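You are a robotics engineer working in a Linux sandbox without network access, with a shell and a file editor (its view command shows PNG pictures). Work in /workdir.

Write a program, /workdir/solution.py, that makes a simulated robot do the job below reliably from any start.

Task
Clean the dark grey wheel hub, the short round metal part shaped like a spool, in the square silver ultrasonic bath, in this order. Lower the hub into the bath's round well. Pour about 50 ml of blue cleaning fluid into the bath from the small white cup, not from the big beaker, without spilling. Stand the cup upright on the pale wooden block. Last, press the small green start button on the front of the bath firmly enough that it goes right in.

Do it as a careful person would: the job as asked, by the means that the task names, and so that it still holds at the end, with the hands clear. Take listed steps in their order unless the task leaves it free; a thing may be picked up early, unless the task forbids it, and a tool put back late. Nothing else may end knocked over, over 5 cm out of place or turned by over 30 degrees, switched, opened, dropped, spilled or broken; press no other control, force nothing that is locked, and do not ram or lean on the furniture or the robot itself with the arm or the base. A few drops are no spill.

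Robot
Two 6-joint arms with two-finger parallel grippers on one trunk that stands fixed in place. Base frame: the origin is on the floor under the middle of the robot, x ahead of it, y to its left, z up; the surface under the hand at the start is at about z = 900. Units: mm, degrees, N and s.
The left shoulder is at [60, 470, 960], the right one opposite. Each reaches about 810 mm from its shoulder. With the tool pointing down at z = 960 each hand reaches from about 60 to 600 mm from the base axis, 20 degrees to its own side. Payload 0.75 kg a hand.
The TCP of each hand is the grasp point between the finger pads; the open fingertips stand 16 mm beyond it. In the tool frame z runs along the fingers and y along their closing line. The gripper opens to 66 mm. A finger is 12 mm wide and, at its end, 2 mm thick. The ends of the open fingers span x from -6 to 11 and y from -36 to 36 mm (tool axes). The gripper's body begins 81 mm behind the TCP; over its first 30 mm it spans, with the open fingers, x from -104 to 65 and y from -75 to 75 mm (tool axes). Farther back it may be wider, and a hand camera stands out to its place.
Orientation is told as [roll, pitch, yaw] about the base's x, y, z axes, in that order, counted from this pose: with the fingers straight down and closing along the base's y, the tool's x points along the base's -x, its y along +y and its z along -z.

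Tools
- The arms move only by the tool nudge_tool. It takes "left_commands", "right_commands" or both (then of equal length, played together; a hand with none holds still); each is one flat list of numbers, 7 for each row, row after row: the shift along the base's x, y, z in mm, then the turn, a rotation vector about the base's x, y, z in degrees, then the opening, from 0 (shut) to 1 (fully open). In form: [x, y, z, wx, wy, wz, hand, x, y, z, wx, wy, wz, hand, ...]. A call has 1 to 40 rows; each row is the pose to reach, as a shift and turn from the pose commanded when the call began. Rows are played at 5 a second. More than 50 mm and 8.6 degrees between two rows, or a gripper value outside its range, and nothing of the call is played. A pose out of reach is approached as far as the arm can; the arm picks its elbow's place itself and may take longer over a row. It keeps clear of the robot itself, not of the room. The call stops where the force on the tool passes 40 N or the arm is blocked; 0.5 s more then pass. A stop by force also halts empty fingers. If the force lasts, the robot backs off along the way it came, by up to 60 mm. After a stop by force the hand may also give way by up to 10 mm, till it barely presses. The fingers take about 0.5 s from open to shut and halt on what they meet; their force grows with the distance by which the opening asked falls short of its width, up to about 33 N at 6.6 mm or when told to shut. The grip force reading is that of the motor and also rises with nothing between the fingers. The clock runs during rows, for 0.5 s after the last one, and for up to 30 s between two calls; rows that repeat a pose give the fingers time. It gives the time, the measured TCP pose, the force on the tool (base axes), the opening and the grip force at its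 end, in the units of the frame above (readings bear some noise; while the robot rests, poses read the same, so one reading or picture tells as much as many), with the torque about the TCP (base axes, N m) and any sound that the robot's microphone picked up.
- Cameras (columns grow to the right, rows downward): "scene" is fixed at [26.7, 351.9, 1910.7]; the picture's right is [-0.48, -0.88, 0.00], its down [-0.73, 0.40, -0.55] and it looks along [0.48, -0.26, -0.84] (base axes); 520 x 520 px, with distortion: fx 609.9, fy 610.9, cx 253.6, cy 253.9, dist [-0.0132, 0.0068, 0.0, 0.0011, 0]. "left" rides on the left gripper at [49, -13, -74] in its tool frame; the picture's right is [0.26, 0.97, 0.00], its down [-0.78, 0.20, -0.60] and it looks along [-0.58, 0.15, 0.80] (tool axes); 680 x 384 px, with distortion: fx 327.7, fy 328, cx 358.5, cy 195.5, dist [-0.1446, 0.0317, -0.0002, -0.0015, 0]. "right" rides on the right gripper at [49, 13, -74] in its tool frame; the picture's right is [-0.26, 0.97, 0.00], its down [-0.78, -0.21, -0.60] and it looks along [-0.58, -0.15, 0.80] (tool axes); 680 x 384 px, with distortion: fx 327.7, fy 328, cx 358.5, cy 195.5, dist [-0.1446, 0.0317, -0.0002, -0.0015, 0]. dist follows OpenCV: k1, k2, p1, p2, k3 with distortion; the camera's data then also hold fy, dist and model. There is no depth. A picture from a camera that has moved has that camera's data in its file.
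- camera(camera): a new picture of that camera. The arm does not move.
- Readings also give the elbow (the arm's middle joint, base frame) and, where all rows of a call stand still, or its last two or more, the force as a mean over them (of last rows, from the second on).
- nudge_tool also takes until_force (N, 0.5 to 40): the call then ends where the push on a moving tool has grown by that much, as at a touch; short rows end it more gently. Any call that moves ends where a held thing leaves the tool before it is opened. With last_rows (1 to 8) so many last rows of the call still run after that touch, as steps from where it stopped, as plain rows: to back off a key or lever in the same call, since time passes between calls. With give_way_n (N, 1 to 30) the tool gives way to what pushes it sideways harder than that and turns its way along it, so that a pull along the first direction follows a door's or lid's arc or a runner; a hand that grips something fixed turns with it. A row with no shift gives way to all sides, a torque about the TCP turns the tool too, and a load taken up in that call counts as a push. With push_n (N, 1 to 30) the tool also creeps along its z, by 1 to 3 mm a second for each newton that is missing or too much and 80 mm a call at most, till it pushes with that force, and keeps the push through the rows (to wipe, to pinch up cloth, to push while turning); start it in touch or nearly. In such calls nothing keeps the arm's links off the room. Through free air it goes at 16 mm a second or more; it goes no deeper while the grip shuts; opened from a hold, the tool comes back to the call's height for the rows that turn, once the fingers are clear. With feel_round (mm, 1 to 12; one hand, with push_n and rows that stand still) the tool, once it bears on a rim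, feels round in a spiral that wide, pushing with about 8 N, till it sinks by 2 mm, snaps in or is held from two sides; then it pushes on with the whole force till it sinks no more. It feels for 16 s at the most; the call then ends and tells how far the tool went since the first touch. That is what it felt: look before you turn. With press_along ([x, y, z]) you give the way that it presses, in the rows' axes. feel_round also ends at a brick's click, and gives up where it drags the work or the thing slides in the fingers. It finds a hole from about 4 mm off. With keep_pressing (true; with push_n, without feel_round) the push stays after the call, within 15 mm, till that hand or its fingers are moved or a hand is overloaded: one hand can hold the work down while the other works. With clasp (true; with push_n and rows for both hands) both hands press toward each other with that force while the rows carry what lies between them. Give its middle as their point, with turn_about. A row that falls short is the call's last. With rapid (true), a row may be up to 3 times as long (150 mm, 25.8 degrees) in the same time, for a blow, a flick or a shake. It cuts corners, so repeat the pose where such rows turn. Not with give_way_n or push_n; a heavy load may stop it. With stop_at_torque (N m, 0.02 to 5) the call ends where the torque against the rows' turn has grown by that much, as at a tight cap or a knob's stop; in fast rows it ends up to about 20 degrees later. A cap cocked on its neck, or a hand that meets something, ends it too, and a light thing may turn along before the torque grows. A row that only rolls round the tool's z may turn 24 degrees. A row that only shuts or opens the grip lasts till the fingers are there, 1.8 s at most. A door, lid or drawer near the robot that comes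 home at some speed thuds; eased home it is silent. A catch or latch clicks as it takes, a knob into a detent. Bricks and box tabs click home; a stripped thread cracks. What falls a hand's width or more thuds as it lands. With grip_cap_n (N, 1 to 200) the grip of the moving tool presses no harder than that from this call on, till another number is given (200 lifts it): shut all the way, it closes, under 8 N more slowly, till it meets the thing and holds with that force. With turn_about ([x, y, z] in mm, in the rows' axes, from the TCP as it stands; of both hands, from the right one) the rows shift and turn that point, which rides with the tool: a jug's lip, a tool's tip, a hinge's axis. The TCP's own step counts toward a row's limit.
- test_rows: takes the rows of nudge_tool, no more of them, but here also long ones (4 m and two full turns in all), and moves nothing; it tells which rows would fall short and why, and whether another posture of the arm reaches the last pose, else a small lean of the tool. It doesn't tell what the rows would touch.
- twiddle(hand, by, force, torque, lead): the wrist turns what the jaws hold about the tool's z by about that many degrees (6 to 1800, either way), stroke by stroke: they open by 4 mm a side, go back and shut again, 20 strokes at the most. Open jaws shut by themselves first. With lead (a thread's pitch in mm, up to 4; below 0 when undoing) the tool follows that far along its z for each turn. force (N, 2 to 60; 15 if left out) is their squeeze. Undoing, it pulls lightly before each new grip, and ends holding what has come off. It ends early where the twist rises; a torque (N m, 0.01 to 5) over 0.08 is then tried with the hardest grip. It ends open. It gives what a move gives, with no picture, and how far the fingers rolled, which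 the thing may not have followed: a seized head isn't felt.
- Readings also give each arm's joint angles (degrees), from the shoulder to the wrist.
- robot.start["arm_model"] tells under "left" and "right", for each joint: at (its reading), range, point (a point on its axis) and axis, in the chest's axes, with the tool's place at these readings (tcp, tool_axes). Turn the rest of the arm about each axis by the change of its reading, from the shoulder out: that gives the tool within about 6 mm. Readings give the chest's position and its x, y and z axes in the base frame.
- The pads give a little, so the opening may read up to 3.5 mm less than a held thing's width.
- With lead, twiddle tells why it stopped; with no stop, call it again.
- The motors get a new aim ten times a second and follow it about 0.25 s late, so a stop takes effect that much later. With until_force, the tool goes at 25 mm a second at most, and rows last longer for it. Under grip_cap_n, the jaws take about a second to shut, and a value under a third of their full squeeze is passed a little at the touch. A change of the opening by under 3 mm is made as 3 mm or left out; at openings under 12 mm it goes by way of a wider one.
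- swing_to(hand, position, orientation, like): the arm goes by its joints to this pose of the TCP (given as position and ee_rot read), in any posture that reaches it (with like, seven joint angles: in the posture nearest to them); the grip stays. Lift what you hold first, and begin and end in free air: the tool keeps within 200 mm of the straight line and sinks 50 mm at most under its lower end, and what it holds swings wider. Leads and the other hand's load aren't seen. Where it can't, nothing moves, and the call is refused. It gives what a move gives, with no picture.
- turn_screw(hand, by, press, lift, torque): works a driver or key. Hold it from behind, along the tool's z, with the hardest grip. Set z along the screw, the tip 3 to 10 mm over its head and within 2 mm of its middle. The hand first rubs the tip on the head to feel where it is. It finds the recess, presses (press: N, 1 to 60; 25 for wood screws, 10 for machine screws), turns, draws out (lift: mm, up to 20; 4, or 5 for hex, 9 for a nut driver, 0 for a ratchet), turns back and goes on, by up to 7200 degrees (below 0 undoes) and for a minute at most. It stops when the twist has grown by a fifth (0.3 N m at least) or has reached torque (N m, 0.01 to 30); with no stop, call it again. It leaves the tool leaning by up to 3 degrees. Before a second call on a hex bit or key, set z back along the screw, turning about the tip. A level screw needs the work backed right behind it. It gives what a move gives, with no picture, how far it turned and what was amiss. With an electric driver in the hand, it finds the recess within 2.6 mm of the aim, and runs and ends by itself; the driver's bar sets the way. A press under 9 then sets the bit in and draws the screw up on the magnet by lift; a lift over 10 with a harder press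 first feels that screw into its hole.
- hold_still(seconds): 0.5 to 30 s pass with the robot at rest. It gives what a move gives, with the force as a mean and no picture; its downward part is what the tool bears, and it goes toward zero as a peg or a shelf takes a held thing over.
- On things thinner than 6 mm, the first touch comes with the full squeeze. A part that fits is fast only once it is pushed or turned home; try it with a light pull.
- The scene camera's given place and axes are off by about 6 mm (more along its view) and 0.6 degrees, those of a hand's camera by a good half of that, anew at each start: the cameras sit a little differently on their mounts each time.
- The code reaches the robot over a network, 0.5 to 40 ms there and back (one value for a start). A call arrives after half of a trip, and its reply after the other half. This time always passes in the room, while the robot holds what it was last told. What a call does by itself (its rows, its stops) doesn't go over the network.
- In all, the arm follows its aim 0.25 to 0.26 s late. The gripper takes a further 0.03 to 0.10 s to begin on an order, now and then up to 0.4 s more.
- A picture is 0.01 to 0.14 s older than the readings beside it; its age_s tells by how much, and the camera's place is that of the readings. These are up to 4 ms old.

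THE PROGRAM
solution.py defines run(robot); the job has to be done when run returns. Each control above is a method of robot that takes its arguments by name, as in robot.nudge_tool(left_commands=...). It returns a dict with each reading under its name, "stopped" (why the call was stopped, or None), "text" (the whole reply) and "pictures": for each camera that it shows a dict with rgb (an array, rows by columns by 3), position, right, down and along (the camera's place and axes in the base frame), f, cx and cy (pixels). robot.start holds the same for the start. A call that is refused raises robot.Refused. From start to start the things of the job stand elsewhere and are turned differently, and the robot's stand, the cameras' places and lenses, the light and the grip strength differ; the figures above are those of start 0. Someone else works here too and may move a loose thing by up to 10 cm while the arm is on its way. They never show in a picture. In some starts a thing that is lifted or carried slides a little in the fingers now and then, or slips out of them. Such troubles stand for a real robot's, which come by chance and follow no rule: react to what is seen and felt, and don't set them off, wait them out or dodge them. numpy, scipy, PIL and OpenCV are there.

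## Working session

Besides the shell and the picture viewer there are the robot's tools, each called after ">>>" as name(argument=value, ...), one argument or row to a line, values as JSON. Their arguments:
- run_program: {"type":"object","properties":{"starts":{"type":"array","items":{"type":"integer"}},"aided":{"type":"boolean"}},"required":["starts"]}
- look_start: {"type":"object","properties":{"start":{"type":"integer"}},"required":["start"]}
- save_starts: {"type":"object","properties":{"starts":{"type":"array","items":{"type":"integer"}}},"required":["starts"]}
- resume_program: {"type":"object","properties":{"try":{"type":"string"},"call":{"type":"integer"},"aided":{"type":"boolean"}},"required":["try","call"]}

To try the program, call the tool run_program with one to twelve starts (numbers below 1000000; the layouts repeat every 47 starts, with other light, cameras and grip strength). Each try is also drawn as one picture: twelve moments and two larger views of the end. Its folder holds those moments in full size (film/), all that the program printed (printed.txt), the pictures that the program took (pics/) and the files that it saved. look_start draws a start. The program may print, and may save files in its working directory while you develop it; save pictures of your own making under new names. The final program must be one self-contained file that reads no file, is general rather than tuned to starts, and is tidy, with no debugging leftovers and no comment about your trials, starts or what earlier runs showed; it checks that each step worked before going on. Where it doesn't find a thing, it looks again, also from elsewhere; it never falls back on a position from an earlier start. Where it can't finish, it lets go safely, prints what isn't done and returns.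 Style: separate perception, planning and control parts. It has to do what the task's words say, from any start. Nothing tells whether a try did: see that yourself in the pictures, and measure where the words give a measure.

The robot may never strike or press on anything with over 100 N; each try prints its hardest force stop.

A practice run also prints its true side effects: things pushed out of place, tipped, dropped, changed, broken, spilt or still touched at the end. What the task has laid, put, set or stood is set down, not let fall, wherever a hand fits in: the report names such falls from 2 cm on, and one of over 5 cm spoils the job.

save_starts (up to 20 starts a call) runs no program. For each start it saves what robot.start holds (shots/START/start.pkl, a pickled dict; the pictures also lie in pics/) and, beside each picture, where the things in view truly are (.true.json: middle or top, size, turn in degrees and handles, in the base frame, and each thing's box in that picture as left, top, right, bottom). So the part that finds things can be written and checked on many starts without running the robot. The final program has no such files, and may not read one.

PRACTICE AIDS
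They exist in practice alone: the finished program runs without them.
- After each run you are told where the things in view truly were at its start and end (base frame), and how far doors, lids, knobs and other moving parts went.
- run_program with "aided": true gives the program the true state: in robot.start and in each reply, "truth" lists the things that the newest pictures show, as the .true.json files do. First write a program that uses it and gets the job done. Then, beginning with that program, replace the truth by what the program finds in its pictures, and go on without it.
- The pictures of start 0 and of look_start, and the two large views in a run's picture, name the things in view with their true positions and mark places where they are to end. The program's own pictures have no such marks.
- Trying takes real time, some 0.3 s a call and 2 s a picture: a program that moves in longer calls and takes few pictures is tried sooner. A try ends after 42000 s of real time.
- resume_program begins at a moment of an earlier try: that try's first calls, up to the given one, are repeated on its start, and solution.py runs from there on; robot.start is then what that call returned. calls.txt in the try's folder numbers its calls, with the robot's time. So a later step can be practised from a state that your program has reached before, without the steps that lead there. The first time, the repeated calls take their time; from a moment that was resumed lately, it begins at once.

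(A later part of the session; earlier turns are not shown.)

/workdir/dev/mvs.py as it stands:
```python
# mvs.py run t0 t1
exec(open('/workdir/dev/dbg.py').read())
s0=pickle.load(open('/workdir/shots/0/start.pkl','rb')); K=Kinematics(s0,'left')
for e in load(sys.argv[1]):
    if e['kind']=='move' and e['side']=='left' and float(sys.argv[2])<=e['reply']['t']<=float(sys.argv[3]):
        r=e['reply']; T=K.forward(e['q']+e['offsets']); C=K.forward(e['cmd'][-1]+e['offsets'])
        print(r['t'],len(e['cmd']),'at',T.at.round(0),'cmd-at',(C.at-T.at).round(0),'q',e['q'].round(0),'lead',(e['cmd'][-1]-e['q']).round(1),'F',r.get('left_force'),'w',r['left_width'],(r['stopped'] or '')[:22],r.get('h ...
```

>>> run_program(
  starts=[4,6,8,9,10,11,12,13],
  aided=true,
)

```text
start 4: the program ran to its end; ended at 196 s after 104 calls; force stops 0; side effects: hub shell is still touched; hub shell bearing is still touched; hub shell was dropped, not set down; picture: runs/021_start4/film.png
truly, at the start (base frame, mm): wheel hub with a proud bearing middle [272.0, 101.0, 922.0], turned 65.0 degrees; ultrasonic bath middle [616.0, 150.0, 970.0], turned -90.0 degrees; degreaser cup middle [461.0, -15.0, 935.0], turned -42.0 degrees; pine offcut middle [476.0, -155.0, 917.0], turned 36.0 degrees; ultrasonic bath start button middle [510.0, 85.0, 935.0], slid to -0.0 (shut 0.0, open 4.0); tarnished brass strip middle [279.0, -515.0, 906.0], turned 90.0 degrees; red charger clip middle [438.0, 560.0, 946.0], turned 90.0 degrees; beaker of cleaning fluid middle [418.0, 330.0, 965.0], turned 90.0 degrees; red charger lead middle [401.0, 515.0, 908.0]; black charger clip middle [438.0, 640.0, 946.0], turned 90.0 degrees; rusty steel bar middle [338.0, -300.0, 906.0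], turned -90.0 degrees; oily rag middle [320.0, 244.0, 902.0], its own corners [[375.0, 217.0, 901.0], [373.0, 217.0, 903.0], [265.0, 219.0, 903.0], [266.0, 219.0, 901.0]], 72% lying open; black charger lead middle [401.0, 685.0, 908.0]; car charger dial middle [597.0, 558.0, 975.0], turned to 0.0 degrees (shut 0.0, open 140.0); greasy sprocket middle [310.0, -750.0, 901.0], turned 90.0 degrees; bench polisher switch middle [565.0, -300.0, 934.0], turned to -14.0 degrees (shut -14.0, open 14.0)
truly, at the end (base frame, mm): wheel hub with a proud bearing middle [130.0, 156.0, 868.0], turned 162.0 degrees; ultrasonic bath middle [616.0, 150.0, 970.0], turned -90.0 degrees; degreaser cup middle [461.0, -15.0, 935.0], turned -42.0 degrees; pine offcut middle [476.0, -155.0, 917.0], turned 36.0 degrees; ultrasonic bath start button middle [510.0, 85.0, 935.0], slid to -0.0 (shut 0.0, open 4.0); oily rag middle [320.0, 244.0, 902.0], its own corners [[375.0, 217.0, 901.0], [373.0, 217.0, 903.0], [265.0, 219.0, 903.0], [266.0, 219.0, 901.0]], 72% lying open; rusty steel bar middle [338.0, -300.0, 906.0], turned -90.0 degrees; beaker of cleaning fluid middle [418.0, 330.0, 965.0], turned 90.0 degrees; tarnished brass strip middle [279.0, -515.0, 906.0], turned 90.0 degrees; bench polisher switch middle [565.0, -300.0, 934.0], turned to -14.0 degrees (shut -14.0, open 14.0); wire wheel and mop middle [638.0, -300.0, 1030.0], turned to 0.0 degrees (shut 0.0, open 360.0)
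truly, parts that move: ultrasonic bath start button slides from 0 (shut) to 4 (open) mm: -0 at the start, -0 to -0 on the way, -0 at the end; car charger dial turns from 0 (shut) to 140 (open) degrees: 0 at the start, 0 to 0 on the way, 0 at the end; bench polisher switch turns from -14 (shut) to 14 (open) degrees: -14 at the start, -14 to -14 on the way, -14 at the end; wire wheel and mop turns from 0 (shut) to 360 (open) degrees: 0 at the start, 0 to 0 on the way, 0 at the end; hub bearing slides from 0 (shut) to 9 (open) mm: 0 at the start, 0 to 0 on the way, 0 at the end; earth strips drawer slides from 0 (shut) to 115 (open) mm: 0 at the start, 0 to 0 on the way, 0 at the end; speaker relays drawer slides from 0 (shut) to 115 (open) mm: 0 at the start, 0 to 0 on the way, 0 at the end; speaker strips drawer slides from 0 (shut) to 115 (open) mm: 0 at the start, 0 to 0 on the way, 0 at the end
SETBACK 29.7 stopped in row 6 (left hand): the held thing left the tool; the commanded pose is now the measured one
SETBACK 69.8 the hub is nowhere to be seen
SETBACK 111.3 the hub is nowhere to be seen
SETBACK 152.5 the hub is nowhere to be seen
SETBACK 193.3 the hub is nowhere to be seen
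NOT DONE lower the hub into the well

start 6: the program ran to its end; ended at 238 s after 165 calls; force stops 1, the hardest at 40 N; side effects: none; picture: runs/021_start6/film.png
truly, at the start (base frame, mm): wheel hub with a proud bearing middle [251.0, 119.0, 922.0], turned 112.0 degrees; ultrasonic bath middle [627.0, 48.0, 970.0], turned -103.0 degrees; degreaser cup middle [415.0, -11.0, 935.0], turned -160.0 degrees; pine offcut middle [446.0, -209.0, 917.0], turned -92.0 degrees; ultrasonic bath start button middle [509.0, 8.0, 935.0], slid to -0.0 (shut 0.0, open 4.0); red charger clip middle [438.0, 510.0, 946.0], turned 90.0 degrees; red charger lead middle [401.0, 465.0, 908.0]; tarnished brass strip middle [279.0, -565.0, 906.0], turned 90.0 degrees; black charger clip middle [438.0, 590.0, 946.0], turned 90.0 degrees; rusty steel bar middle [338.0, -350.0, 906.0], turned -90.0 degrees; beaker of cleaning fluid middle [418.0, 280.0, 965.0], turned 90.0 degrees; black charger lead middle [401.0, 635.0, 908.0]; car charger dial middle [597.0, 508.0, 975.0], turned to 0.0 degrees (shut 0.0, open 140.0); bench polisher switch middle [565.0, -350.0, 934.0], turned to -14.0 degrees (shut -14.0, open 14.0); oily rag middle [320.0, 194.0, 902.0], its own corners [[375.0, 167.0, 901.0], [373.0, 167.0, 903.0], [265.0, 169.0, 903.0], [266.0, 169.0, 901.0]], 72% lying open; wire wheel and mop middle [638.0, -350.0, 1030.0], turned to 0.0 degrees (shut 0.0, open 360.0)
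truly, at the end (base frame, mm): wheel hub with a proud bearing middle [639.0, 77.0, 996.0], turned 123.0 degrees; ultrasonic bath middle [627.0, 48.0, 970.0], turned -103.0 degrees; degreaser cup middle [424.0, -12.0, 935.0], turned -158.0 degrees; pine offcut middle [446.0, -209.0, 917.0], turned -92.0 degrees; ultrasonic bath start button middle [509.0, 8.0, 935.0], slid to -0.0 (shut 0.0, open 4.0); oily rag middle [320.0, 194.0, 902.0], its own corners [[375.0, 167.0, 901.0], [373.0, 167.0, 903.0], [265.0, 169.0, 903.0], [266.0, 169.0, 901.0]], 72% lying open; beaker of cleaning fluid middle [418.0, 280.0, 965.0], turned 90.0 degrees; hub bearing middle [639.0, 77.0, 1024.0], slid to 0.0 (shut 0.0, open 9.0); wire wheel and mop middle [638.0, -350.0, 1030.0], turned to 0.0 degrees (shut 0.0, open 360.0); rusty steel bar middle [338.0, -350.0, 906.0], turned -90.0 degrees; bench polisher switch middle [565.0, -350.0, 934.0], turned to -14.0 degrees (shut -14.0, open 14.0); tarnished brass strip middle [279.0, -565.0, 906.0], turned 90.0 degrees; 6 mm drills box middle [725.0, -455.0, 1398.0], turned -97.0 degrees; 5 mm drills box middle [731.0, -357.0, 1398.0], turned -92.0 degrees; 4 mm drills box middle [729.0, -261.0, 1398.0], turned -84.0 degrees; ultrasonic bath cord middle [803.0, 30.0, 941.0]
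truly, parts that move: ultrasonic bath start button slides from 0 (shut) to 4 (open) mm: -0 at the start, -0 to -0 on the way, -0 at the end; car charger dial turns from 0 (shut) to 140 (open) degrees: 0 at the start, 0 to 0 on the way, 0 at the end; bench polisher switch turns from -14 (shut) to 14 (open) degrees: -14 at the start, -14 to -14 on the way, -14 at the end; wire wheel and mop turns from 0 (shut) to 360 (open) degrees: 0 at the start, 0 to 0 on the way, 0 at the end; hub bearing slides from 0 (shut) to 9 (open) mm: 0 at the start, 0 to 0 on the way, 0 at the end; earth strips drawer slides from 0 (shut) to 115 (open) mm: 0 at the start, 0 to 0 on the way, 0 at the end; speaker relays drawer slides from 0 (shut) to 115 (open) mm: 0 at the start, 0 to 0 on the way, 0 at the end; speaker strips drawer slides from 0 (shut) to 115 (open) mm: 0 at the start, 0 to 0 on the way, 0 at the end
SETBACK 95.0 there is no way to reach the block and the button
SETBACK 154.9 there is no way to reach the block and the button
SETBACK 183.0 there is no way to reach the block and the button
SETBACK 222.8 there is no way to reach the block and the button
NOT DONE pour the fluid

start 8: the program ran to its end; ended at 121 s after 94 calls; force stops 0; side effects: none; picture: runs/021_start8/film.png
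truly, at the start (base frame, mm): wheel hub with a proud bearing middle [289.0, 196.0, 922.0], turned 97.0 degrees; ultrasonic bath middle [628.0, 256.0, 970.0], turned -108.0 degrees; degreaser cup middle [438.0, 114.0, 935.0], turned -128.0 degrees; pine offcut middle [289.0, -27.0, 917.0], turned 102.0 degrees; ultrasonic bath start button middle [507.0, 227.0, 935.0], slid to -0.0 (shut 0.0, open 4.0); beaker of cleaning fluid middle [418.0, 380.0, 965.0], turned 90.0 degrees; tarnished brass strip middle [279.0, -465.0, 906.0], turned 90.0 degrees; red charger lead middle [401.0, 565.0, 908.0]; red charger clip middle [438.0, 610.0, 946.0], turned 90.0 degrees; oily rag middle [320.0, 294.0, 902.0], its own corners [[375.0, 267.0, 901.0], [373.0, 267.0, 903.0], [265.0, 269.0, 903.0], [266.0, 269.0, 901.0]], 72% lying open; rusty steel bar middle [338.0, -250.0, 906.0], turned -90.0 degrees; hub bearing middle [289.0, 196.0, 950.0], slid to 0.0 (shut 0.0, open 9.0); greasy sprocket middle [310.0, -700.0, 901.0], turned 90.0 degrees; car charger dial middle [597.0, 608.0, 975.0], turned to 0.0 degrees (shut 0.0, open 140.0); black charger lead middle [401.0, 735.0, 908.0]; bench polisher switch middle [565.0, -250.0, 934.0], turned to -14.0 degrees (shut -14.0, open 14.0)
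truly, at the end (base frame, mm): wheel hub with a proud bearing middle [625.0, 237.0, 996.0], turned 139.0 degrees; ultrasonic bath middle [630.0, 255.0, 970.0], turned -108.0 degrees; degreaser cup middle [292.0, -28.0, 969.0], turned -151.0 degrees; pine offcut middle [289.0, -27.0, 917.0], turned 102.0 degrees; ultrasonic bath start button middle [509.0, 225.0, 935.0], slid to -0.0 (shut 0.0, open 4.0); beaker of cleaning fluid middle [418.0, 380.0, 965.0], turned 90.0 degrees; oily rag middle [320.0, 294.0, 902.0], its own corners [[375.0, 267.0, 901.0], [373.0, 267.0, 903.0], [265.0, 269.0, 903.0], [266.0, 269.0, 901.0]], 72% lying open; hub bearing middle [625.0, 237.0, 1024.0], slid to 0.0 (shut 0.0, open 9.0); tarnished brass strip middle [279.0, -465.0, 906.0], turned 90.0 degrees; rusty steel bar middle [338.0, -250.0, 906.0], turned -90.0 degrees; red charger lead middle [401.0, 565.0, 908.0]; ultrasonic bath cord middle [802.0, 179.0, 938.0]; bench polisher switch middle [565.0, -250.0, 934.0], turned to -14.0 degrees (shut -14.0, open 14.0); wire wheel and mop middle [638.0, -250.0, 1030.0], turned to 0.0 degrees (shut 0.0, open 360.0); car charger dial middle [597.0, 608.0, 975.0], turned to 0.0 degrees (shut 0.0, open 140.0); ultrasonic bath plug middle [837.0, 150.0, 1080.0], turned -90.0 degrees
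truly, parts that move: ultrasonic bath start button slides from 0 (shut) to 4 (open) mm: -0 at the start, -0 to 4 on the way, -0 at the end; hub bearing slides from 0 (shut) to 9 (open) mm: 0 at the start, 0 to 0 on the way, 0 at the end; car charger dial turns from 0 (shut) to 140 (open) degrees: 0 at the start, 0 to 0 on the way, 0 at the end; bench polisher switch turns from -14 (shut) to 14 (open) degrees: -14 at the start, -14 to -14 on the way, -14 at the end; wire wheel and mop turns from 0 (shut) to 360 (open) degrees: 0 at the start, 0 to 0 on the way, 0 at the end; bell strips drawer slides from 0 (shut) to 115 (open) mm: 0 at the start, 0 to 0 on the way, 0 at the end; earth strips drawer slides from 0 (shut) to 115 (open) mm: 0 at the start, 0 to 0 on the way, 0 at the end; earth relays drawer slides from 0 (shut) to 115 (open) mm: 0 at the start, 0 to 0 on the way, 0 at the end
SETBACK 22.9 the hub is no longer where it was
POUR t 104.5 V 86.8 last 65.5
LEFT 86.0 poured 0.8 t 108.7
PRESS 7.0 [ 3.6 -1.5 -5.1] ['click'] [-19.2, 11.1, 3.0] t 119.3
DONE t 120.8

start 9: the program ran to its end; ended at 136 s after 84 calls; force stops 1, the hardest at 45 N; side effects: drill block tipped; drill block was pushed out of place; drill block is still touched; picture: runs/021_start9/film.png
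truly, at the start (base frame, mm): wheel hub with a proud bearing middle [307.0, 212.0, 922.0], turned 171.0 degrees; ultrasonic bath middle [649.0, 183.0, 970.0], turned -88.0 degrees; degreaser cup middle [460.0, 129.0, 935.0], turned 167.0 degrees; pine offcut middle [272.0, 50.0, 917.0], turned -59.0 degrees; ultrasonic bath start button middle [544.0, 115.0, 935.0], slid to -0.0 (shut 0.0, open 4.0); beaker of cleaning fluid middle [418.0, 380.0, 965.0], turned 90.0 degrees; tarnished brass strip middle [279.0, -465.0, 906.0], turned 90.0 degrees; red charger lead middle [401.0, 565.0, 908.0]; red charger clip middle [438.0, 610.0, 946.0], turned 90.0 degrees; oily rag middle [320.0, 294.0, 902.0], its own corners [[375.0, 267.0, 901.0], [373.0, 267.0, 903.0], [265.0, 269.0, 903.0], [266.0, 269.0, 901.0]], 72% lying open; hub bearing middle [307.0, 212.0, 950.0], slid to 0.0 (shut 0.0, open 9.0); greasy sprocket middle [310.0, -700.0, 901.0], turned 90.0 degrees; rusty steel bar middle [338.0, -250.0, 906.0], turned -90.0 degrees; car charger dial middle [597.0, 608.0, 975.0], turned to 0.0 degrees (shut 0.0, open 140.0); black charger lead middle [401.0, 735.0, 908.0]; bench polisher switch middle [565.0, -250.0, 934.0], turned to -14.0 degrees (shut -14.0, open 14.0)
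truly, at the end (base frame, mm): wheel hub with a proud bearing middle [669.0, 218.0, 996.0], turned -170.0 degrees; ultrasonic bath middle [649.0, 183.0, 970.0], turned -88.0 degrees; degreaser cup middle [283.0, 42.0, 935.0], turned -173.0 degrees; pine offcut middle [168.0, 4.0, 879.0], turned -78.0 degrees; ultrasonic bath start button middle [544.0, 115.0, 935.0], slid to -0.0 (shut 0.0, open 4.0); tarnished brass strip middle [279.0, -465.0, 906.0], turned 90.0 degrees; rusty steel bar middle [338.0, -250.0, 906.0], turned -90.0 degrees; oily rag middle [320.0, 294.0, 902.0], its own corners [[375.0, 267.0, 901.0], [373.0, 267.0, 903.0], [265.0, 269.0, 903.0], [266.0, 269.0, 901.0]], 72% lying open; beaker of cleaning fluid middle [418.0, 380.0, 965.0], turned 90.0 degrees; bench polisher switch middle [565.0, -250.0, 934.0], turned to -14.0 degrees (shut -14.0, open 14.0); wire wheel and mop middle [638.0, -250.0, 1030.0], turned to 0.0 degrees (shut 0.0, open 360.0); greasy sprocket middle [310.0, -700.0, 901.0], turned 90.0 degrees
truly, parts that move: ultrasonic bath start button slides from 0 (shut) to 4 (open) mm: -0 at the start, -0 to -0 on the way, -0 at the end; hub bearing slides from 0 (shut) to 9 (open) mm: 0 at the start, 0 to 0 on the way, 0 at the end; car charger dial turns from 0 (shut) to 140 (open) degrees: 0 at the start, 0 to 0 on the way, 0 at the end; bench polisher switch turns from -14 (shut) to 14 (open) degrees: -14 at the start, -14 to -14 on the way, -14 at the end; wire wheel and mop turns from 0 (shut) to 360 (open) degrees: 0 at the start, 0 to 0 on the way, 0 at the end; earth strips drawer slides from 0 (shut) to 115 (open) mm: 0 at the start, 0 to 0 on the way, 0 at the end; bell strips drawer slides from 0 (shut) to 115 (open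) mm: 0 at the start, 0 to 0 on the way, 0 at the end; speaker strips drawer slides from 0 (shut) to 115 (open) mm: 0 at the start, 0 to 0 on the way, 0 at the end
POUR t 99.1 V 60.5 last 79.5
LEFT 52.7 poured 7.7 t 103.2
SETBACK 107.8 the block does not bear the cup
SETBACK2 117.5 stopped in row 5 (left hand): the force on the tool passed its limit at 45 N (the readings are from after the stop); the commanded pose is now the measured one
SETBACK 133.4 the cup is not seen standing on the block
NOT DONE stand the cup on the block

start 10: the program ran to its end; ended at 101 s after 75 calls; force stops 0; side effects: none; picture: runs/021_start10/film.png
truly, at the start (base frame, mm): wheel hub with a proud bearing middle [310.0, 259.0, 922.0], turned -48.0 degrees; ultrasonic bath middle [616.0, 250.0, 970.0], turned -90.0 degrees; degreaser cup middle [425.0, 111.0, 935.0], turned 88.0 degrees; pine offcut middle [449.0, -82.0, 917.0], turned -92.0 degrees; ultrasonic bath start button middle [510.0, 185.0, 935.0], slid to -0.0 (shut 0.0, open 4.0); beaker of cleaning fluid middle [418.0, 430.0, 965.0], turned 90.0 degrees; tarnished brass strip middle [279.0, -415.0, 906.0], turned 90.0 degrees; oily rag middle [320.0, 344.0, 902.0], its own corners [[375.0, 317.0, 901.0], [373.0, 317.0, 903.0], [265.0, 319.0, 903.0], [266.0, 319.0, 901.0]], 72% lying open; hub bearing middle [310.0, 259.0, 950.0], slid to 0.0 (shut 0.0, open 9.0); red charger lead middle [401.0, 615.0, 908.0]; greasy sprocket middle [310.0, -650.0, 901.0], turned 90.0 degrees; rusty steel bar middle [338.0, -200.0, 906.0], turned -90.0 degrees; car charger dial middle [597.0, 658.0, 975.0], turned to 0.0 degrees (shut 0.0, open 140.0); drill chuck middle [518.0, -800.0, 1243.0], turned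 to 0.0 degrees (shut 0.0, open 360.0); black charger lead middle [401.0, 785.0, 908.0]; drill quill middle [518.0, -800.0, 1319.0], slid to -0.0 (shut 0.0, open 60.0)
truly, at the end (base frame, mm): wheel hub with a proud bearing middle [603.0, 214.0, 996.0], turned -45.0 degrees; ultrasonic bath middle [616.0, 250.0, 970.0], turned -90.0 degrees; degreaser cup middle [449.0, -83.0, 969.0], turned 68.0 degrees; pine offcut middle [449.0, -82.0, 917.0], turned -92.0 degrees; ultrasonic bath start button middle [510.0, 185.0, 935.0], slid to -0.0 (shut 0.0, open 4.0); hub bearing middle [603.0, 214.0, 1024.0], slid to 0.0 (shut 0.0, open 9.0); beaker of cleaning fluid middle [418.0, 430.0, 965.0], turned 90.0 degrees; tarnished brass strip middle [279.0, -415.0, 906.0], turned 90.0 degrees; rusty steel bar middle [338.0, -200.0, 906.0], turned -90.0 degrees; ultrasonic bath cord middle [798.0, 224.0, 938.0]; bench polisher switch middle [565.0, -200.0, 934.0], turned to -14.0 degrees (shut -14.0, open 14.0); wire wheel and mop middle [638.0, -200.0, 1030.0], turned to 0.0 degrees (shut 0.0, open 360.0); greasy sprocket middle [310.0, -650.0, 901.0], turned 90.0 degrees; ultrasonic bath plug middle [837.0, 200.0, 1080.0], turned -90.0 degrees; red charger lead middle [401.0, 615.0, 908.0]
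truly, parts that move: ultrasonic bath start button slides from 0 (shut) to 4 (open) mm: -0 at the start, -0 to 4 on the way, -0 at the end; hub bearing slides from 0 (shut) to 9 (open) mm: 0 at the start, 0 to 0 on the way, 0 at the end; car charger dial turns from 0 (shut) to 140 (open) degrees: 0 at the start, 0 to 0 on the way, 0 at the end; drill chuck turns from 0 (shut) to 360 (open) degrees: 0 at the start, 0 to 0 on the way, 0 at the end; drill quill slides from 0 (shut) to 60 (open) mm: -0 at the start, -0 to -0 on the way, -0 at the end; bench polisher switch turns from -14 (shut) to 14 (open) degrees: -14 at the start, -14 to -14 on the way, -14 at the end; earth strips drawer slides from 0 (shut) to 115 (open) mm: 0 at the start, 0 to 0 on the way, 0 at the end; bell strips drawer slides from 0 (shut) to 115 (open) mm: 0 at the start, 0 to 0 on the way, 0 at the end
POUR t 84.9 V 69.8 last 73.5
LEFT 69.6 poured 0.1 t 88.8
PRESS 7.0 [ 1.6 -5.4 -2.3] ['click'] [-18.4, 10.4, 1.5] t 99.5
DONE t 101.1

start 11: the program ran to its end; ended at 125 s after 88 calls; force stops 0; side effects: none; picture: runs/021_start11/film.png
truly, at the start (base frame, mm): wheel hub with a proud bearing middle [371.0, 128.0, 922.0], turned -2.0 degrees; ultrasonic bath middle [702.0, 207.0, 970.0], turned -97.0 degrees; degreaser cup middle [497.0, 102.0, 935.0], turned -131.0 degrees; pine offcut middle [323.0, -11.0, 917.0], turned 121.0 degrees; ultrasonic bath start button middle [588.0, 156.0, 935.0], slid to -0.0 (shut 0.0, open 4.0); tarnished brass strip middle [329.0, -465.0, 906.0], turned 90.0 degrees; beaker of cleaning fluid middle [468.0, 380.0, 965.0], turned 90.0 degrees; red charger lead middle [451.0, 565.0, 908.0]; red charger clip middle [488.0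, 610.0, 946.0], turned 90.0 degrees; oily rag middle [370.0, 294.0, 902.0], its own corners [[425.0, 267.0, 901.0], [423.0, 267.0, 903.0], [315.0, 269.0, 903.0], [316.0, 269.0, 901.0]], 72% lying open; rusty steel bar middle [388.0, -250.0, 906.0], turned -90.0 degrees; greasy sprocket middle [360.0, -700.0, 901.0], turned 90.0 degrees; black charger clip middle [488.0, 690.0, 946.0], turned 90.0 degrees; black charger lead middle [451.0, 735.0, 908.0]; hub bearing middle [371.0, 128.0, 950.0], slid to 0.0 (shut 0.0, open 9.0); car charger dial middle [647.0, 608.0, 975.0], turned to 0.0 degrees (shut 0.0, open 140.0)
truly, at the end (base frame, mm): wheel hub with a proud bearing middle [716.0, 242.0, 996.0], turned 48.0 degrees; ultrasonic bath middle [703.0, 207.0, 970.0], turned -97.0 degrees; degreaser cup middle [327.0, -10.0, 969.0], turned -155.0 degrees; pine offcut middle [323.0, -11.0, 917.0], turned 121.0 degrees; ultrasonic bath start button middle [589.0, 156.0, 935.0], slid to -0.0 (shut 0.0, open 4.0); hub bearing middle [716.0, 242.0, 1024.0], slid to 0.0 (shut 0.0, open 9.0); oily rag middle [370.0, 294.0, 902.0], its own corners [[425.0, 267.0, 901.0], [423.0, 267.0, 903.0], [315.0, 269.0, 903.0], [316.0, 269.0, 901.0]], 72% lying open; beaker of cleaning fluid middle [468.0, 380.0, 965.0], turned 90.0 degrees; tarnished brass strip middle [329.0, -465.0, 906.0], turned 90.0 degrees; rusty steel bar middle [388.0, -250.0, 906.0], turned -90.0 degrees; ultrasonic bath cord middle [870.0, 166.0, 938.0]; ultrasonic bath plug middle [887.0, 150.0, 1080.0], turned -90.0 degrees; bench polisher switch middle [615.0, -250.0, 934.0], turned to -14.0 degrees (shut -14.0, open 14.0); red charger lead middle [451.0, 565.0, 908.0]; wire wheel and mop middle [688.0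, -250.0, 1030.0], turned to 0.0 degrees (shut 0.0, open 360.0); greasy sprocket middle [360.0, -700.0, 901.0], turned 90.0 degrees
truly, parts that move: ultrasonic bath start button slides from 0 (shut) to 4 (open) mm: -0 at the start, -0 to 4 on the way, -0 at the end; hub bearing slides from 0 (shut) to 9 (open) mm: 0 at the start, 0 to 0 on the way, 0 at the end; car charger dial turns from 0 (shut) to 140 (open) degrees: 0 at the start, 0 to 0 on the way, 0 at the end; bench polisher switch turns from -14 (shut) to 14 (open) degrees: -14 at the start, -14 to -14 on the way, -14 at the end; earth strips drawer slides from 0 (shut) to 115 (open) mm: 0 at the start, 0 to 0 on the way, 0 at the end; bell strips drawer slides from 0 (shut) to 115 (open) mm: 0 at the start, 0 to 0 on the way, 0 at the end; trailer strips drawer slides from 0 (shut) to 115 (open) mm: 0 at the start, 0 to 0 on the way, 0 at the end; speaker strips drawer slides from 0 (shut) to 115 (open) mm: 0 at the start, 0 to 0 on the way, 0 at the end
POUR t 108.4 V 79.7 last 68.6
LEFT 79.4 poured 0.3 t 114.0
PRESS 7.0 [ 2.9 -7.  -4.7] ['click'] [-16.0, 9.7, 3.4] t 123.7
DONE t 125.2

start 12: the program ran to its end; ended at 118 s after 75 calls; force stops 0; side effects: none; picture: runs/021_start12/film.png
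truly, at the start (base frame, mm): wheel hub with a proud bearing middle [322.0, 116.0, 922.0], turned 141.0 degrees; ultrasonic bath middle [692.0, 261.0, 970.0], turned -104.0 degrees; degreaser cup middle [514.0, 61.0, 935.0], turned 87.0 degrees; pine offcut middle [293.0, -73.0, 917.0], turned -26.0 degrees; ultrasonic bath start button middle [573.0, 222.0, 935.0], slid to -0.0 (shut 0.0, open 4.0); beaker of cleaning fluid middle [418.0, 380.0, 965.0], turned 90.0 degrees; tarnished brass strip middle [279.0, -465.0, 906.0], turned 90.0 degrees; red charger lead middle [401.0, 565.0, 908.0]; red charger clip middle [438.0, 610.0, 946.0], turned 90.0 degrees; oily rag middle [320.0, 294.0, 902.0], its own corners [[375.0, 267.0, 901.0], [373.0, 267.0, 903.0], [265.0, 269.0, 903.0], [266.0, 269.0, 901.0]], 72% lying open; rusty steel bar middle [338.0, -250.0, 906.0], turned -90.0 degrees; greasy sprocket middle [310.0, -700.0, 901.0], turned 90.0 degrees; car charger dial middle [597.0, 608.0, 975.0], turned to 0.0 degrees (shut 0.0, open 140.0); black charger lead middle [401.0, 735.0, 908.0]; bench polisher switch middle [565.0, -250.0, 934.0], turned to -14.0 degrees (shut -14.0, open 14.0); hub bearing middle [322.0, 116.0, 950.0], slid to 0.0 (shut 0.0, open 9.0)
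truly, at the end (base frame, mm): wheel hub with a proud bearing middle [681.0, 226.0, 996.0], turned 169.0 degrees; ultrasonic bath middle [694.0, 260.0, 970.0], turned -103.0 degrees; degreaser cup middle [296.0, -73.0, 969.0], turned 61.0 degrees; pine offcut middle [293.0, -73.0, 917.0], turned -26.0 degrees; ultrasonic bath start button middle [576.0, 220.0, 935.0], slid to -0.0 (shut 0.0, open 4.0); hub bearing middle [681.0, 226.0, 1024.0], slid to 0.0 (shut 0.0, open 9.0); beaker of cleaning fluid middle [418.0, 380.0, 965.0], turned 90.0 degrees; oily rag middle [320.0, 294.0, 902.0], its own corners [[375.0, 267.0, 901.0], [373.0, 267.0, 903.0], [265.0, 269.0, 903.0], [266.0, 269.0, 901.0]], 72% lying open; tarnished brass strip middle [279.0, -465.0, 906.0], turned 90.0 degrees; rusty steel bar middle [338.0, -250.0, 906.0], turned -90.0 degrees; ultrasonic bath cord middle [828.0, 181.0, 949.0]; ultrasonic bath plug middle [837.0, 150.0, 1080.0], turned -90.0 degrees; red charger lead middle [401.0, 565.0, 908.0]; bench polisher switch middle [565.0, -250.0, 934.0], turned to -14.0 degrees (shut -14.0, open 14.0); wire wheel and mop middle [638.0, -250.0, 1030.0], turned to 0.0 degrees (shut 0.0, open 360.0); car charger dial middle [597.0, 608.0, 975.0], turned to 0.0 degrees (shut 0.0, open 140.0)
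truly, parts that move: ultrasonic bath start button slides from 0 (shut) to 4 (open) mm: -0 at the start, -0 to 4 on the way, -0 at the end; car charger dial turns from 0 (shut) to 140 (open) degrees: 0 at the start, 0 to 0 on the way, 0 at the end; bench polisher switch turns from -14 (shut) to 14 (open) degrees: -14 at the start, -14 to -14 on the way, -14 at the end; hub bearing slides from 0 (shut) to 9 (open) mm: 0 at the start, 0 to 0 on the way, 0 at the end; wire wheel and mop turns from 0 (shut) to 360 (open) degrees: 0 at the start, 0 to 0 on the way, 0 at the end; bell strips drawer slides from 0 (shut) to 115 (open) mm: 0 at the start, 0 to 0 on the way, 0 at the end; earth strips drawer slides from 0 (shut) to 115 (open) mm: 0 at the start, 0 to 0 on the way, 0 at the end; trailer strips drawer slides from 0 (shut) to 115 (open) mm: 0 at the start, 0 to 0 on the way, 0 at the end
POUR t 99.7 V 84.1 last 66.6
LEFT 66.5 poured 17.7 t 104.4
PRESS 7.0 [ 4.2 -3.  -5.3] ['click'] [-21.3, 10.7, 1.8] t 116.4
DONE t 118.0

start 13: the program ran to its end; ended at 146 s after 105 calls; force stops 0; side effects: none; picture: runs/021_start13/film.png
truly, at the start (base frame, mm): wheel hub with a proud bearing middle [311.0, 75.0, 922.0], turned 130.0 degrees; ultrasonic bath middle [643.0, 134.0, 970.0], turned -108.0 degrees; degreaser cup middle [446.0, 16.0, 935.0], turned 5.0 degrees; pine offcut middle [497.0, -145.0, 917.0], turned -77.0 degrees; ultrasonic bath start button middle [522.0, 104.0, 935.0], slid to -0.0 (shut 0.0, open 4.0); tarnished brass strip middle [329.0, -465.0, 906.0], turned 90.0 degrees; beaker of cleaning fluid middle [468.0, 380.0, 965.0], turned 90.0 degrees; red charger lead middle [451.0, 565.0, 908.0]; red charger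 clip middle [488.0, 610.0, 946.0], turned 90.0 degrees; oily rag middle [370.0, 294.0, 902.0], its own corners [[425.0, 267.0, 901.0], [423.0, 267.0, 903.0], [315.0, 269.0, 903.0], [316.0, 269.0, 901.0]], 72% lying open; rusty steel bar middle [388.0, -250.0, 906.0], turned -90.0 degrees; greasy sprocket middle [360.0, -700.0, 901.0], turned 90.0 degrees; black charger lead middle [451.0, 735.0, 908.0]; car charger dial middle [647.0, 608.0, 975.0], turned to 0.0 degrees (shut 0.0, open 140.0); bench polisher switch middle [615.0, -250.0, 934.0], turned to -14.0 degrees (shut -14.0, open 14.0); hub bearing middle [311.0, 75.0, 950.0], slid to 0.0 (shut 0.0, open 9.0)
truly, at the end (base frame, mm): wheel hub with a proud bearing middle [661.0, 163.0, 996.0], turned 158.0 degrees; ultrasonic bath middle [644.0, 133.0, 970.0], turned -107.0 degrees; degreaser cup middle [483.0, -114.0, 969.0], turned -6.0 degrees; pine offcut middle [497.0, -145.0, 917.0], turned -77.0 degrees; ultrasonic bath start button middle [524.0, 103.0, 935.0], slid to -0.0 (shut 0.0, open 4.0); hub bearing middle [661.0, 163.0, 1024.0], slid to 0.0 (shut 0.0, open 9.0); oily rag middle [370.0, 294.0, 902.0], its own corners [[425.0, 267.0, 901.0], [423.0, 267.0, 903.0], [315.0, 269.0, 903.0], [316.0, 269.0, 901.0]], 72% lying open; beaker of cleaning fluid middle [468.0, 380.0, 965.0], turned 90.0 degrees; tarnished brass strip middle [329.0, -465.0, 906.0], turned 90.0 degrees; rusty steel bar middle [388.0, -250.0, 906.0], turned -90.0 degrees; ultrasonic bath cord middle [831.0, 119.0, 942.0]; bench polisher switch middle [615.0, -250.0, 934.0], turned to -14.0 degrees (shut -14.0, open 14.0); wire wheel and mop middle [688.0, -250.0, 1030.0], turned to 0.0 degrees (shut 0.0, open 360.0);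 greasy sprocket middle [360.0, -700.0, 901.0], turned 90.0 degrees; ultrasonic bath plug middle [887.0, 150.0, 1080.0], turned -90.0 degrees; red charger lead middle [451.0, 565.0, 908.0]
truly, parts that move: ultrasonic bath start button slides from 0 (shut) to 4 (open) mm: -0 at the start, -0 to 4 on the way, -0 at the end; car charger dial turns from 0 (shut) to 140 (open) degrees: 0 at the start, 0 to 0 on the way, 0 at the end; bench polisher switch turns from -14 (shut) to 14 (open) degrees: -14 at the start, -14 to -14 on the way, -14 at the end; hub bearing slides from 0 (shut) to 9 (open) mm: 0 at the start, 0 to 0 on the way, 0 at the end; earth strips drawer slides from 0 (shut) to 115 (open) mm: 0 at the start, 0 to 0 on the way, 0 at the end; bell strips drawer slides from 0 (shut) to 115 (open) mm: 0 at the start, 0 to 0 on the way, 0 at the end; wire wheel and mop turns from 0 (shut) to 360 (open) degrees: 0 at the start, 0 to 0 on the way, 0 at the end; speaker strips drawer slides from 0 (shut) to 115 (open) mm: 0 at the start, 0 to 0 on the way, 0 at the end
SETBACK 25.6 the hub is no longer where it was
POUR t 126.3 V 96.2 last 61.8
LEFT 95.0 poured 1.3 t 131.1
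PRESS 7.0 [ 2.6 -2.2 -5.3] ['click'] [-18.0, 12.5, 2.0] t 144.0
DONE t 145.5
```

```bash
cd /workdir && head -40 runs/021_start4/out.txt | cut -c1-200 | sed -n 6,28p; python3 dev/mvs.py 21.4 15 32; echo; sed -n '/CHECKPOINT/,$p' runs/021_start9/out.txt | cut -c1-200; python3 dev/mvs.py 21.9 98 120
```

```text
 p1 left bath  at [608.9 154.2 890.2] lean 2.0 sup 0.90 view 0.83 true [616.0, 150.0, 970.0] err [ -7.   4. -10.]
     offsets [-0.  -0.1 -0.2  0.2 -1.6  0.1] now [621.5 147.2 900.9] 0.1 doubt [0.5 0.4 0.6 0.3 0.2 0.3]
 p3 left bath  at [624.8 151.3 901.4] lean 0.5 sup 0.90 view 0.48 true [616.0, 150.0, 970.0] err [9. 1. 1.]
     offsets [-0.  -0.1 -0.2  0.2 -1.5 -0.5] now [623.4 151.3 900.3] 0.1 doubt [0.6 0.3 0.4 0.2 0.2 0.3]
 p4 right bath note at [631.9 151.2 917.3] lean 1.3 sup 0.86 view 1.00 true [616.0, 150.0, 970.0] err [16.  1. 17.]
 p5 left hub  at [275.7 100.9 902.1] lean 0.9 sup 0.84 view 1.00 true [272.0, 101.0, 922.0] err [ 4. -0.  2.]
     offsets [-0.   0.  -0.   0.8 -1.4 -1.2] now [278.9 104.3 900.7] 0.3 doubt [ 0.3  0.3  0.8  0.5  0.5 20. ]
 p6 left hub  at [280.  105.2 900.5] lean 0.4 sup 0.91 view 0.81 true [272.0, 101.0, 922.0] err [8. 4. 1.]
     offsets [-0.   0.   0.   0.7 -1.3 -1.4] now [279.1 105.4 900.1] 0.1 doubt [ 0.3  0.4  0.5  0.5  0.5 20. ]
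 p7 left hub  at [279.4 104.8 901.3] lean 0.3 sup 0.86 view 0.83 true [272.0, 101.0, 922.0] err [7. 4. 1.]
     offsets [-0.   0.1  0.1  0.7 -1.3 -1.6] now [278.8 105.  900.5] 0.2 doubt [ 0.2  0.2  0.3  0.4  0.4 20. ]
 p8 left hub  at [278.2 105.3 899.8] lean 0.6 sup 0.82 view 0.86 true [272.0, 101.0, 922.0] err [ 6.  4. -0.]
     offsets [-0.   0.1  0.1  0.7 -1.6 -1.6] now [278.7 104.4 900. ] 0.4 doubt [ 0.2  0.2  0.2  0.3  0.4 20. ]
  off [ 0.7 -0.4  0.5] pinch 9.02439024390244
width 30.8 32.8
 p9 left hub held at [278.8 104.7 925.1] lean 1.4 sup 0.87 view 0.79 true [272.0, 101.0, 947.0] err [7. 4. 1.]
     grip [-0.6  1.1 63.5] tilt 30.8 width 30.8 t 26.6 pinch 9.26829268292683
  !! 29.0 {'stopped': 'stopped in row 6 (left hand): the held thing left the tool; the commanded pose is now the measured one'}
Setback: stopped in row 6 (left hand): the held thing left the tool; the commanded pose is now the measured one
SETBACK 29.7 stopped in row 6 (left hand): the held thing left the tool; the commanded pose is now the measured one
 p10 left hub  at [559.6 112.  959.8] lean 0.8 sup 0.22 view 1.00 true [130.0, 156.0, 868.0] err [430. -44. 135.]
 p11 left hub  at [641.7 174.4 951.3] lean 1.8 sup 0.26 view 1.00 true [130.0, 156.0, 868.0] err [512.  18. 126.]
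 p12 left bath  at [622.3 151.4 899.5] lean 0.1 sup 0.90 view 0.47 true [616.0, 150.0, 970.0] err [ 6.  1. -0.]
17.4 15 at [ 253.  135. 1048.] cmd-at [-1.  0.  3.] q [-60.   2.  90.   0.  84.  -2.] lead [-0.1 -0.6  0.2  0.  -0.4  0. ] F [2.4, -1.6, 5.3] w 66.1  
20.4 11 at [ 266.  126. 1018.] cmd-at [-1.  1. 12.] q [-59.  -9. 114.  -2.  47.   2.] lead [ 0.1 -1.9  0.3 -0.2 -0.6  0.2] F [5.9, -12.2, 3.6] w 66.1  
21.8 4 at [278. 107. 979.] cmd-at [-0. -1.  1.] q [-59.  -3. 115.  -1.  39.   2.] lead [-0.2 -0.2  0.1  0.4 -0.4 -0.4] F [0.5, -1.1, 6.3] w 39.9  
22.8 2 at [278. 107. 970.] cmd-at [-0. -1.  1.] q [-59.  -2. 116.   0.  38.   1.] lead [-0.   0.  -0.2 -0.3 -0.   0.3] F [1.0, 0.0, 6.4] w 39.9  
23.7 2 at [278. 106. 963.] cmd-at [ 1. -0. -1.] q [-59.  -2. 116.  -1.  36.   2.] lead [ 0.1  0.1  0.1  0.  -0.3 -0.2] F [-2.0, 1.0, 8.6] w 39.9  
25.3 4 at [278. 105. 963.] cmd-at [ 0.  0. -1.] q [-59.  -2. 116.  -1.  36.   2.] lead [ 0.1  0.1  0.1 -0.1 -0.2 -0. ] F [0.1, -2.4, 8.7] w 30.8  
26.6 4 at [279. 104. 988.] cmd-at [ 1. -3. 23.] q [-59.  -3. 112.  -1.  43.   2.] lead [ 0.1 -2.3 -0.8 -0.5 -0.2  0.5] F [2.2, -1.1, -11.6] w 30.8  
29.0 33 at [ 278.  104. 1119.] cmd-at [317.  23.  29.] q [-59.  -6.  92.  -1.  66.   2.] lead [ 26.2  41.6 -60.2   0.6   5.2  -0.4] F [-3.0, 5.9, -5.6] w 0.0 stopped in row 6 (left 
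29.7 1 at [ 276.  103. 1118.] cmd-at [-1.  2. 15.] q [-59.  -6.  92.  -2.  66.   3.] lead [ 0.1 -1.6 -0.3 -0.2 -0.5  0.2] F [-1.2, -1.1, -6.2] w 0.0  
31.5 2 at [ 276.  103. 1118.] cmd-at [-1.  2. 15.] q [-59.  -6.  92.  -2.  66.   3.] lead [ 0.1 -1.6 -0.3 -0.2 -0.5  0.3] F [-0.7, 0.3, -3.5] w 66.1  

CHECKPOINT pour call 56 t 88.0
 p24 left cup held at [ 611.8  142.7 1081. ] lean 19.4 sup 0.19 view 0.54 true [600.0, 159.0, 1099.0] err [ 12. -16.  21.]
     grip [-6.6  2.6 26.5] tilt 45.2 width 60.2 t 93.8 pinch 0.0
  fluid 60.5 cup lean 0.6 ('true', 5)
 p25 right bath check at [652.1 171.5 900.3] lean 0.1 sup 0.53 view 0.51 true [649.0, 183.0, 970.0] err [  3. -12.   0.]
 p26 right block check at [274.5  44.8 900.6] lean 0.2 sup 0.88 view 1.00 true [272.0, 50.0, 917.0] err [ 3. -5.  1.]
 p27 left cup held at [ 626.   126.1 1071.2] lean 35.5 sup 0.48 view 0.51 true [630.0, 143.0, 1084.0] err [ -4. -17.  37.]
     grip [-5.9 -2.4 20.5] tilt 56.7 width 60.2 t 99.1 pinch 0.0
  cup lean 35.5 ('true', 41)
POUR t 99.1 V 60.5 last 79.5
 p28 left cup held at [269.8  50.  986.9] lean 9.5 sup 0.30 view 0.49 true [274.0, 48.0, 1002.0] err [-4.  2. 33.]
     grip [-5.9 -2.4 20.5] tilt 56.7 width 60.2 t 103.2 pinch 0.0
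  fluid 52.7 cup lean 1.5 ('true', 19)
LEFT 52.7 poured 7.7 t 103.2
 p29 right block check at [274.3  45.2 900.1] lean 0.1 sup 0.73 view 0.95 true [272.0, 50.0, 917.0] err [ 2. -5.  0.]
 p29 right block search at [274.3  45.9 899.7] lean 0.2 sup 0.73 view 0.95 true [272.0, 50.0, 917.0] err [ 2. -4. -0.]
  lower 10.0 [ 1.4 -4.6 14.8] 105.1
  lower 18.0 [ 2.2 -4.8  4.9] 106.7
  lower 26.0 [ 2.8 -4.8 -6.2] 107.8
Setback: the block does not bear the cup
SETBACK 107.8 the block does not bear the cup
 p30 left cup held at [461.  115.2 934.2] lean 7.1 sup 0.98 view 0.51 true [457.0, 127.0, 966.0] err [  4. -12.   8.]
     grip [-4.4  2.  10.8] tilt 50.9 width 55.4 t 113.8 pinch 0.0
 p31 left cup held at [458.4 119.8 924. ] lean 0.3 sup 1.00 view 0.51 true [457.0, 128.0, 958.0] err [ 1. -8.  3.]
     grip [-4.5  2.2 10.9] tilt 50.7 width 55.4 t 115.2 pinch 0.0
  !! 116.8 {'stopped': 'stopped in row 5 (left hand): the force on the tool passed its limit at 45 N (the readings are from after the stop); the commanded pose is now the measured one'}
Setback: stopped in row 5 (left hand): the force on the tool passed its limit at 45 N (the readings are from after the stop); the commanded pose is now the measured one
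SETBACK2 117.5 stopped in row 5 (left hand): the force on the tool passed its limit at 45 N (the readings are from after the stop); the commanded pose is now the measured one
 p32 right block check at [274.4  45.6 901. ] lean 0.3 sup 0.88 view 1.00 true [272.0, 50.0, 917.0] err [ 2. -4.  1.]
  lower 10.0 [  1.6   2.  -15.4] 120.5
  lower 18.0 [ -0.5  -1.1 -16.5] 121.4
 p33 right cup stands at [283.9  37.8 918.2] lean 0.7 sup 0.42 view 1.00 true [283.0, 42.0, 935.0] err [ 1. -4. 18.]
 p34 left cup  at [288.1  36.8 901.1] lean 1.5 sup 0.78 view 1.00 true [283.0, 42.0, 935.0] err [ 5. -5.  1.]
  fluid 91.92848163624204
     offsets [ 0.  -0.4 -0.8 -2.5 -1.8 -0.4] now [288.1  33.1 906.9] 0.8 doubt [ 0.5  0.5  0.7  0.5  0.6 19.9]
Setback: the cup is not seen standing on the block
SETBACK 133.4 the cup is not seen standing on the block
Not done: stand the cup on the block; press the start button
NOT DONE stand the cup on the block
98.2 17 at [ 626.  131. 1075.] cmd-at [-1.  3. 22.] q [-33.  27.  67.  14.  30. 119.] lead [ 0.3 -1.6 -0.3 -1.  -0.2  0.6] F [12.1, -10.2, 4.9] w 60.2  
99.1 2 at [ 624.  134. 1091.] cmd-at [-4.  4. 45.] q [-32.  26.  67.  12.  30. 120.] lead [ 0.2 -2.9 -1.3 -0.5 -0.3  0.6] F [4.3, -4.1, -6.9] w 60.2  
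103.2 17 at [ 267.   43. 1008.] cmd-at [-0. -1.  1.] q [-75.  -0. 120.  78.  29.  80.] lead [ 0.  -0.2  0.1  0.6 -0.4 -0.3] F [0.2, -2.1, 4.9] w 60.2  
105.1 5 at [269.  39. 970.] cmd-at [  1.   6. -23.] q [-74.   5. 123. 101.  28.  58.] lead [ 0.3  2.1  0.7 -1.1  0.  -0.9] F [-1.7, 0.2, 22.3] w 59.8  
106.7 3 at [270.  39. 960.] cmd-at [  0.   6. -21.] q [-74.   6. 124. 105.  29.  54.] lead [ 0.3  1.8  0.6 -2.  -0.3 -0.3] F [0.4, -1.1, 17.3] w 58.2  
107.8 3 at [271.  39. 949.] cmd-at [ -2.   5. -19.] q [-74.   8. 124. 107.  29.  51.] lead [ 0.1  1.5  0.6 -1.6 -0.6 -0.6] F [2.1, -3.9, 18.7] w 57.0  
113.8 27 at [456. 117. 944.] cmd-at [-1.  0.  2.] q [-51.  16. 111.  92.  26.  66.] lead [-0.  -0.3  0.1 -0.3  0.   0.3] F [0.2, -0.6, 3.5] w 55.4  
115.2 4 at [454. 121. 935.] cmd-at [ 3. -3.  9.] q [-50.  16. 109.  73.  24.  89.] lead [ 0.  -0.3 -0.8  0.2  0.1 -0.1] F [-11.7, 12.3, 0.2] w 55.4  
116.8 5 at [454. 117. 924.] cmd-at [  1.   5. -21.] q [-50.  17. 110.  84.  23.  79.] lead [ 0.5  2.2  0.6  2.4 -0.3 -4.2] F [0.7, 1.1, 1.0] w 55.4 stopped in row 5 (left 
117.5 1 at [454. 117. 924.] cmd-at [ 1. -1. 12.] q [-50.  17. 110.  85.  23.  78.] lead [-0.1 -1.  -0.3 -0.   0.4  0.1] F [0.1, 0.6, -0.4] w 55.4  
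```

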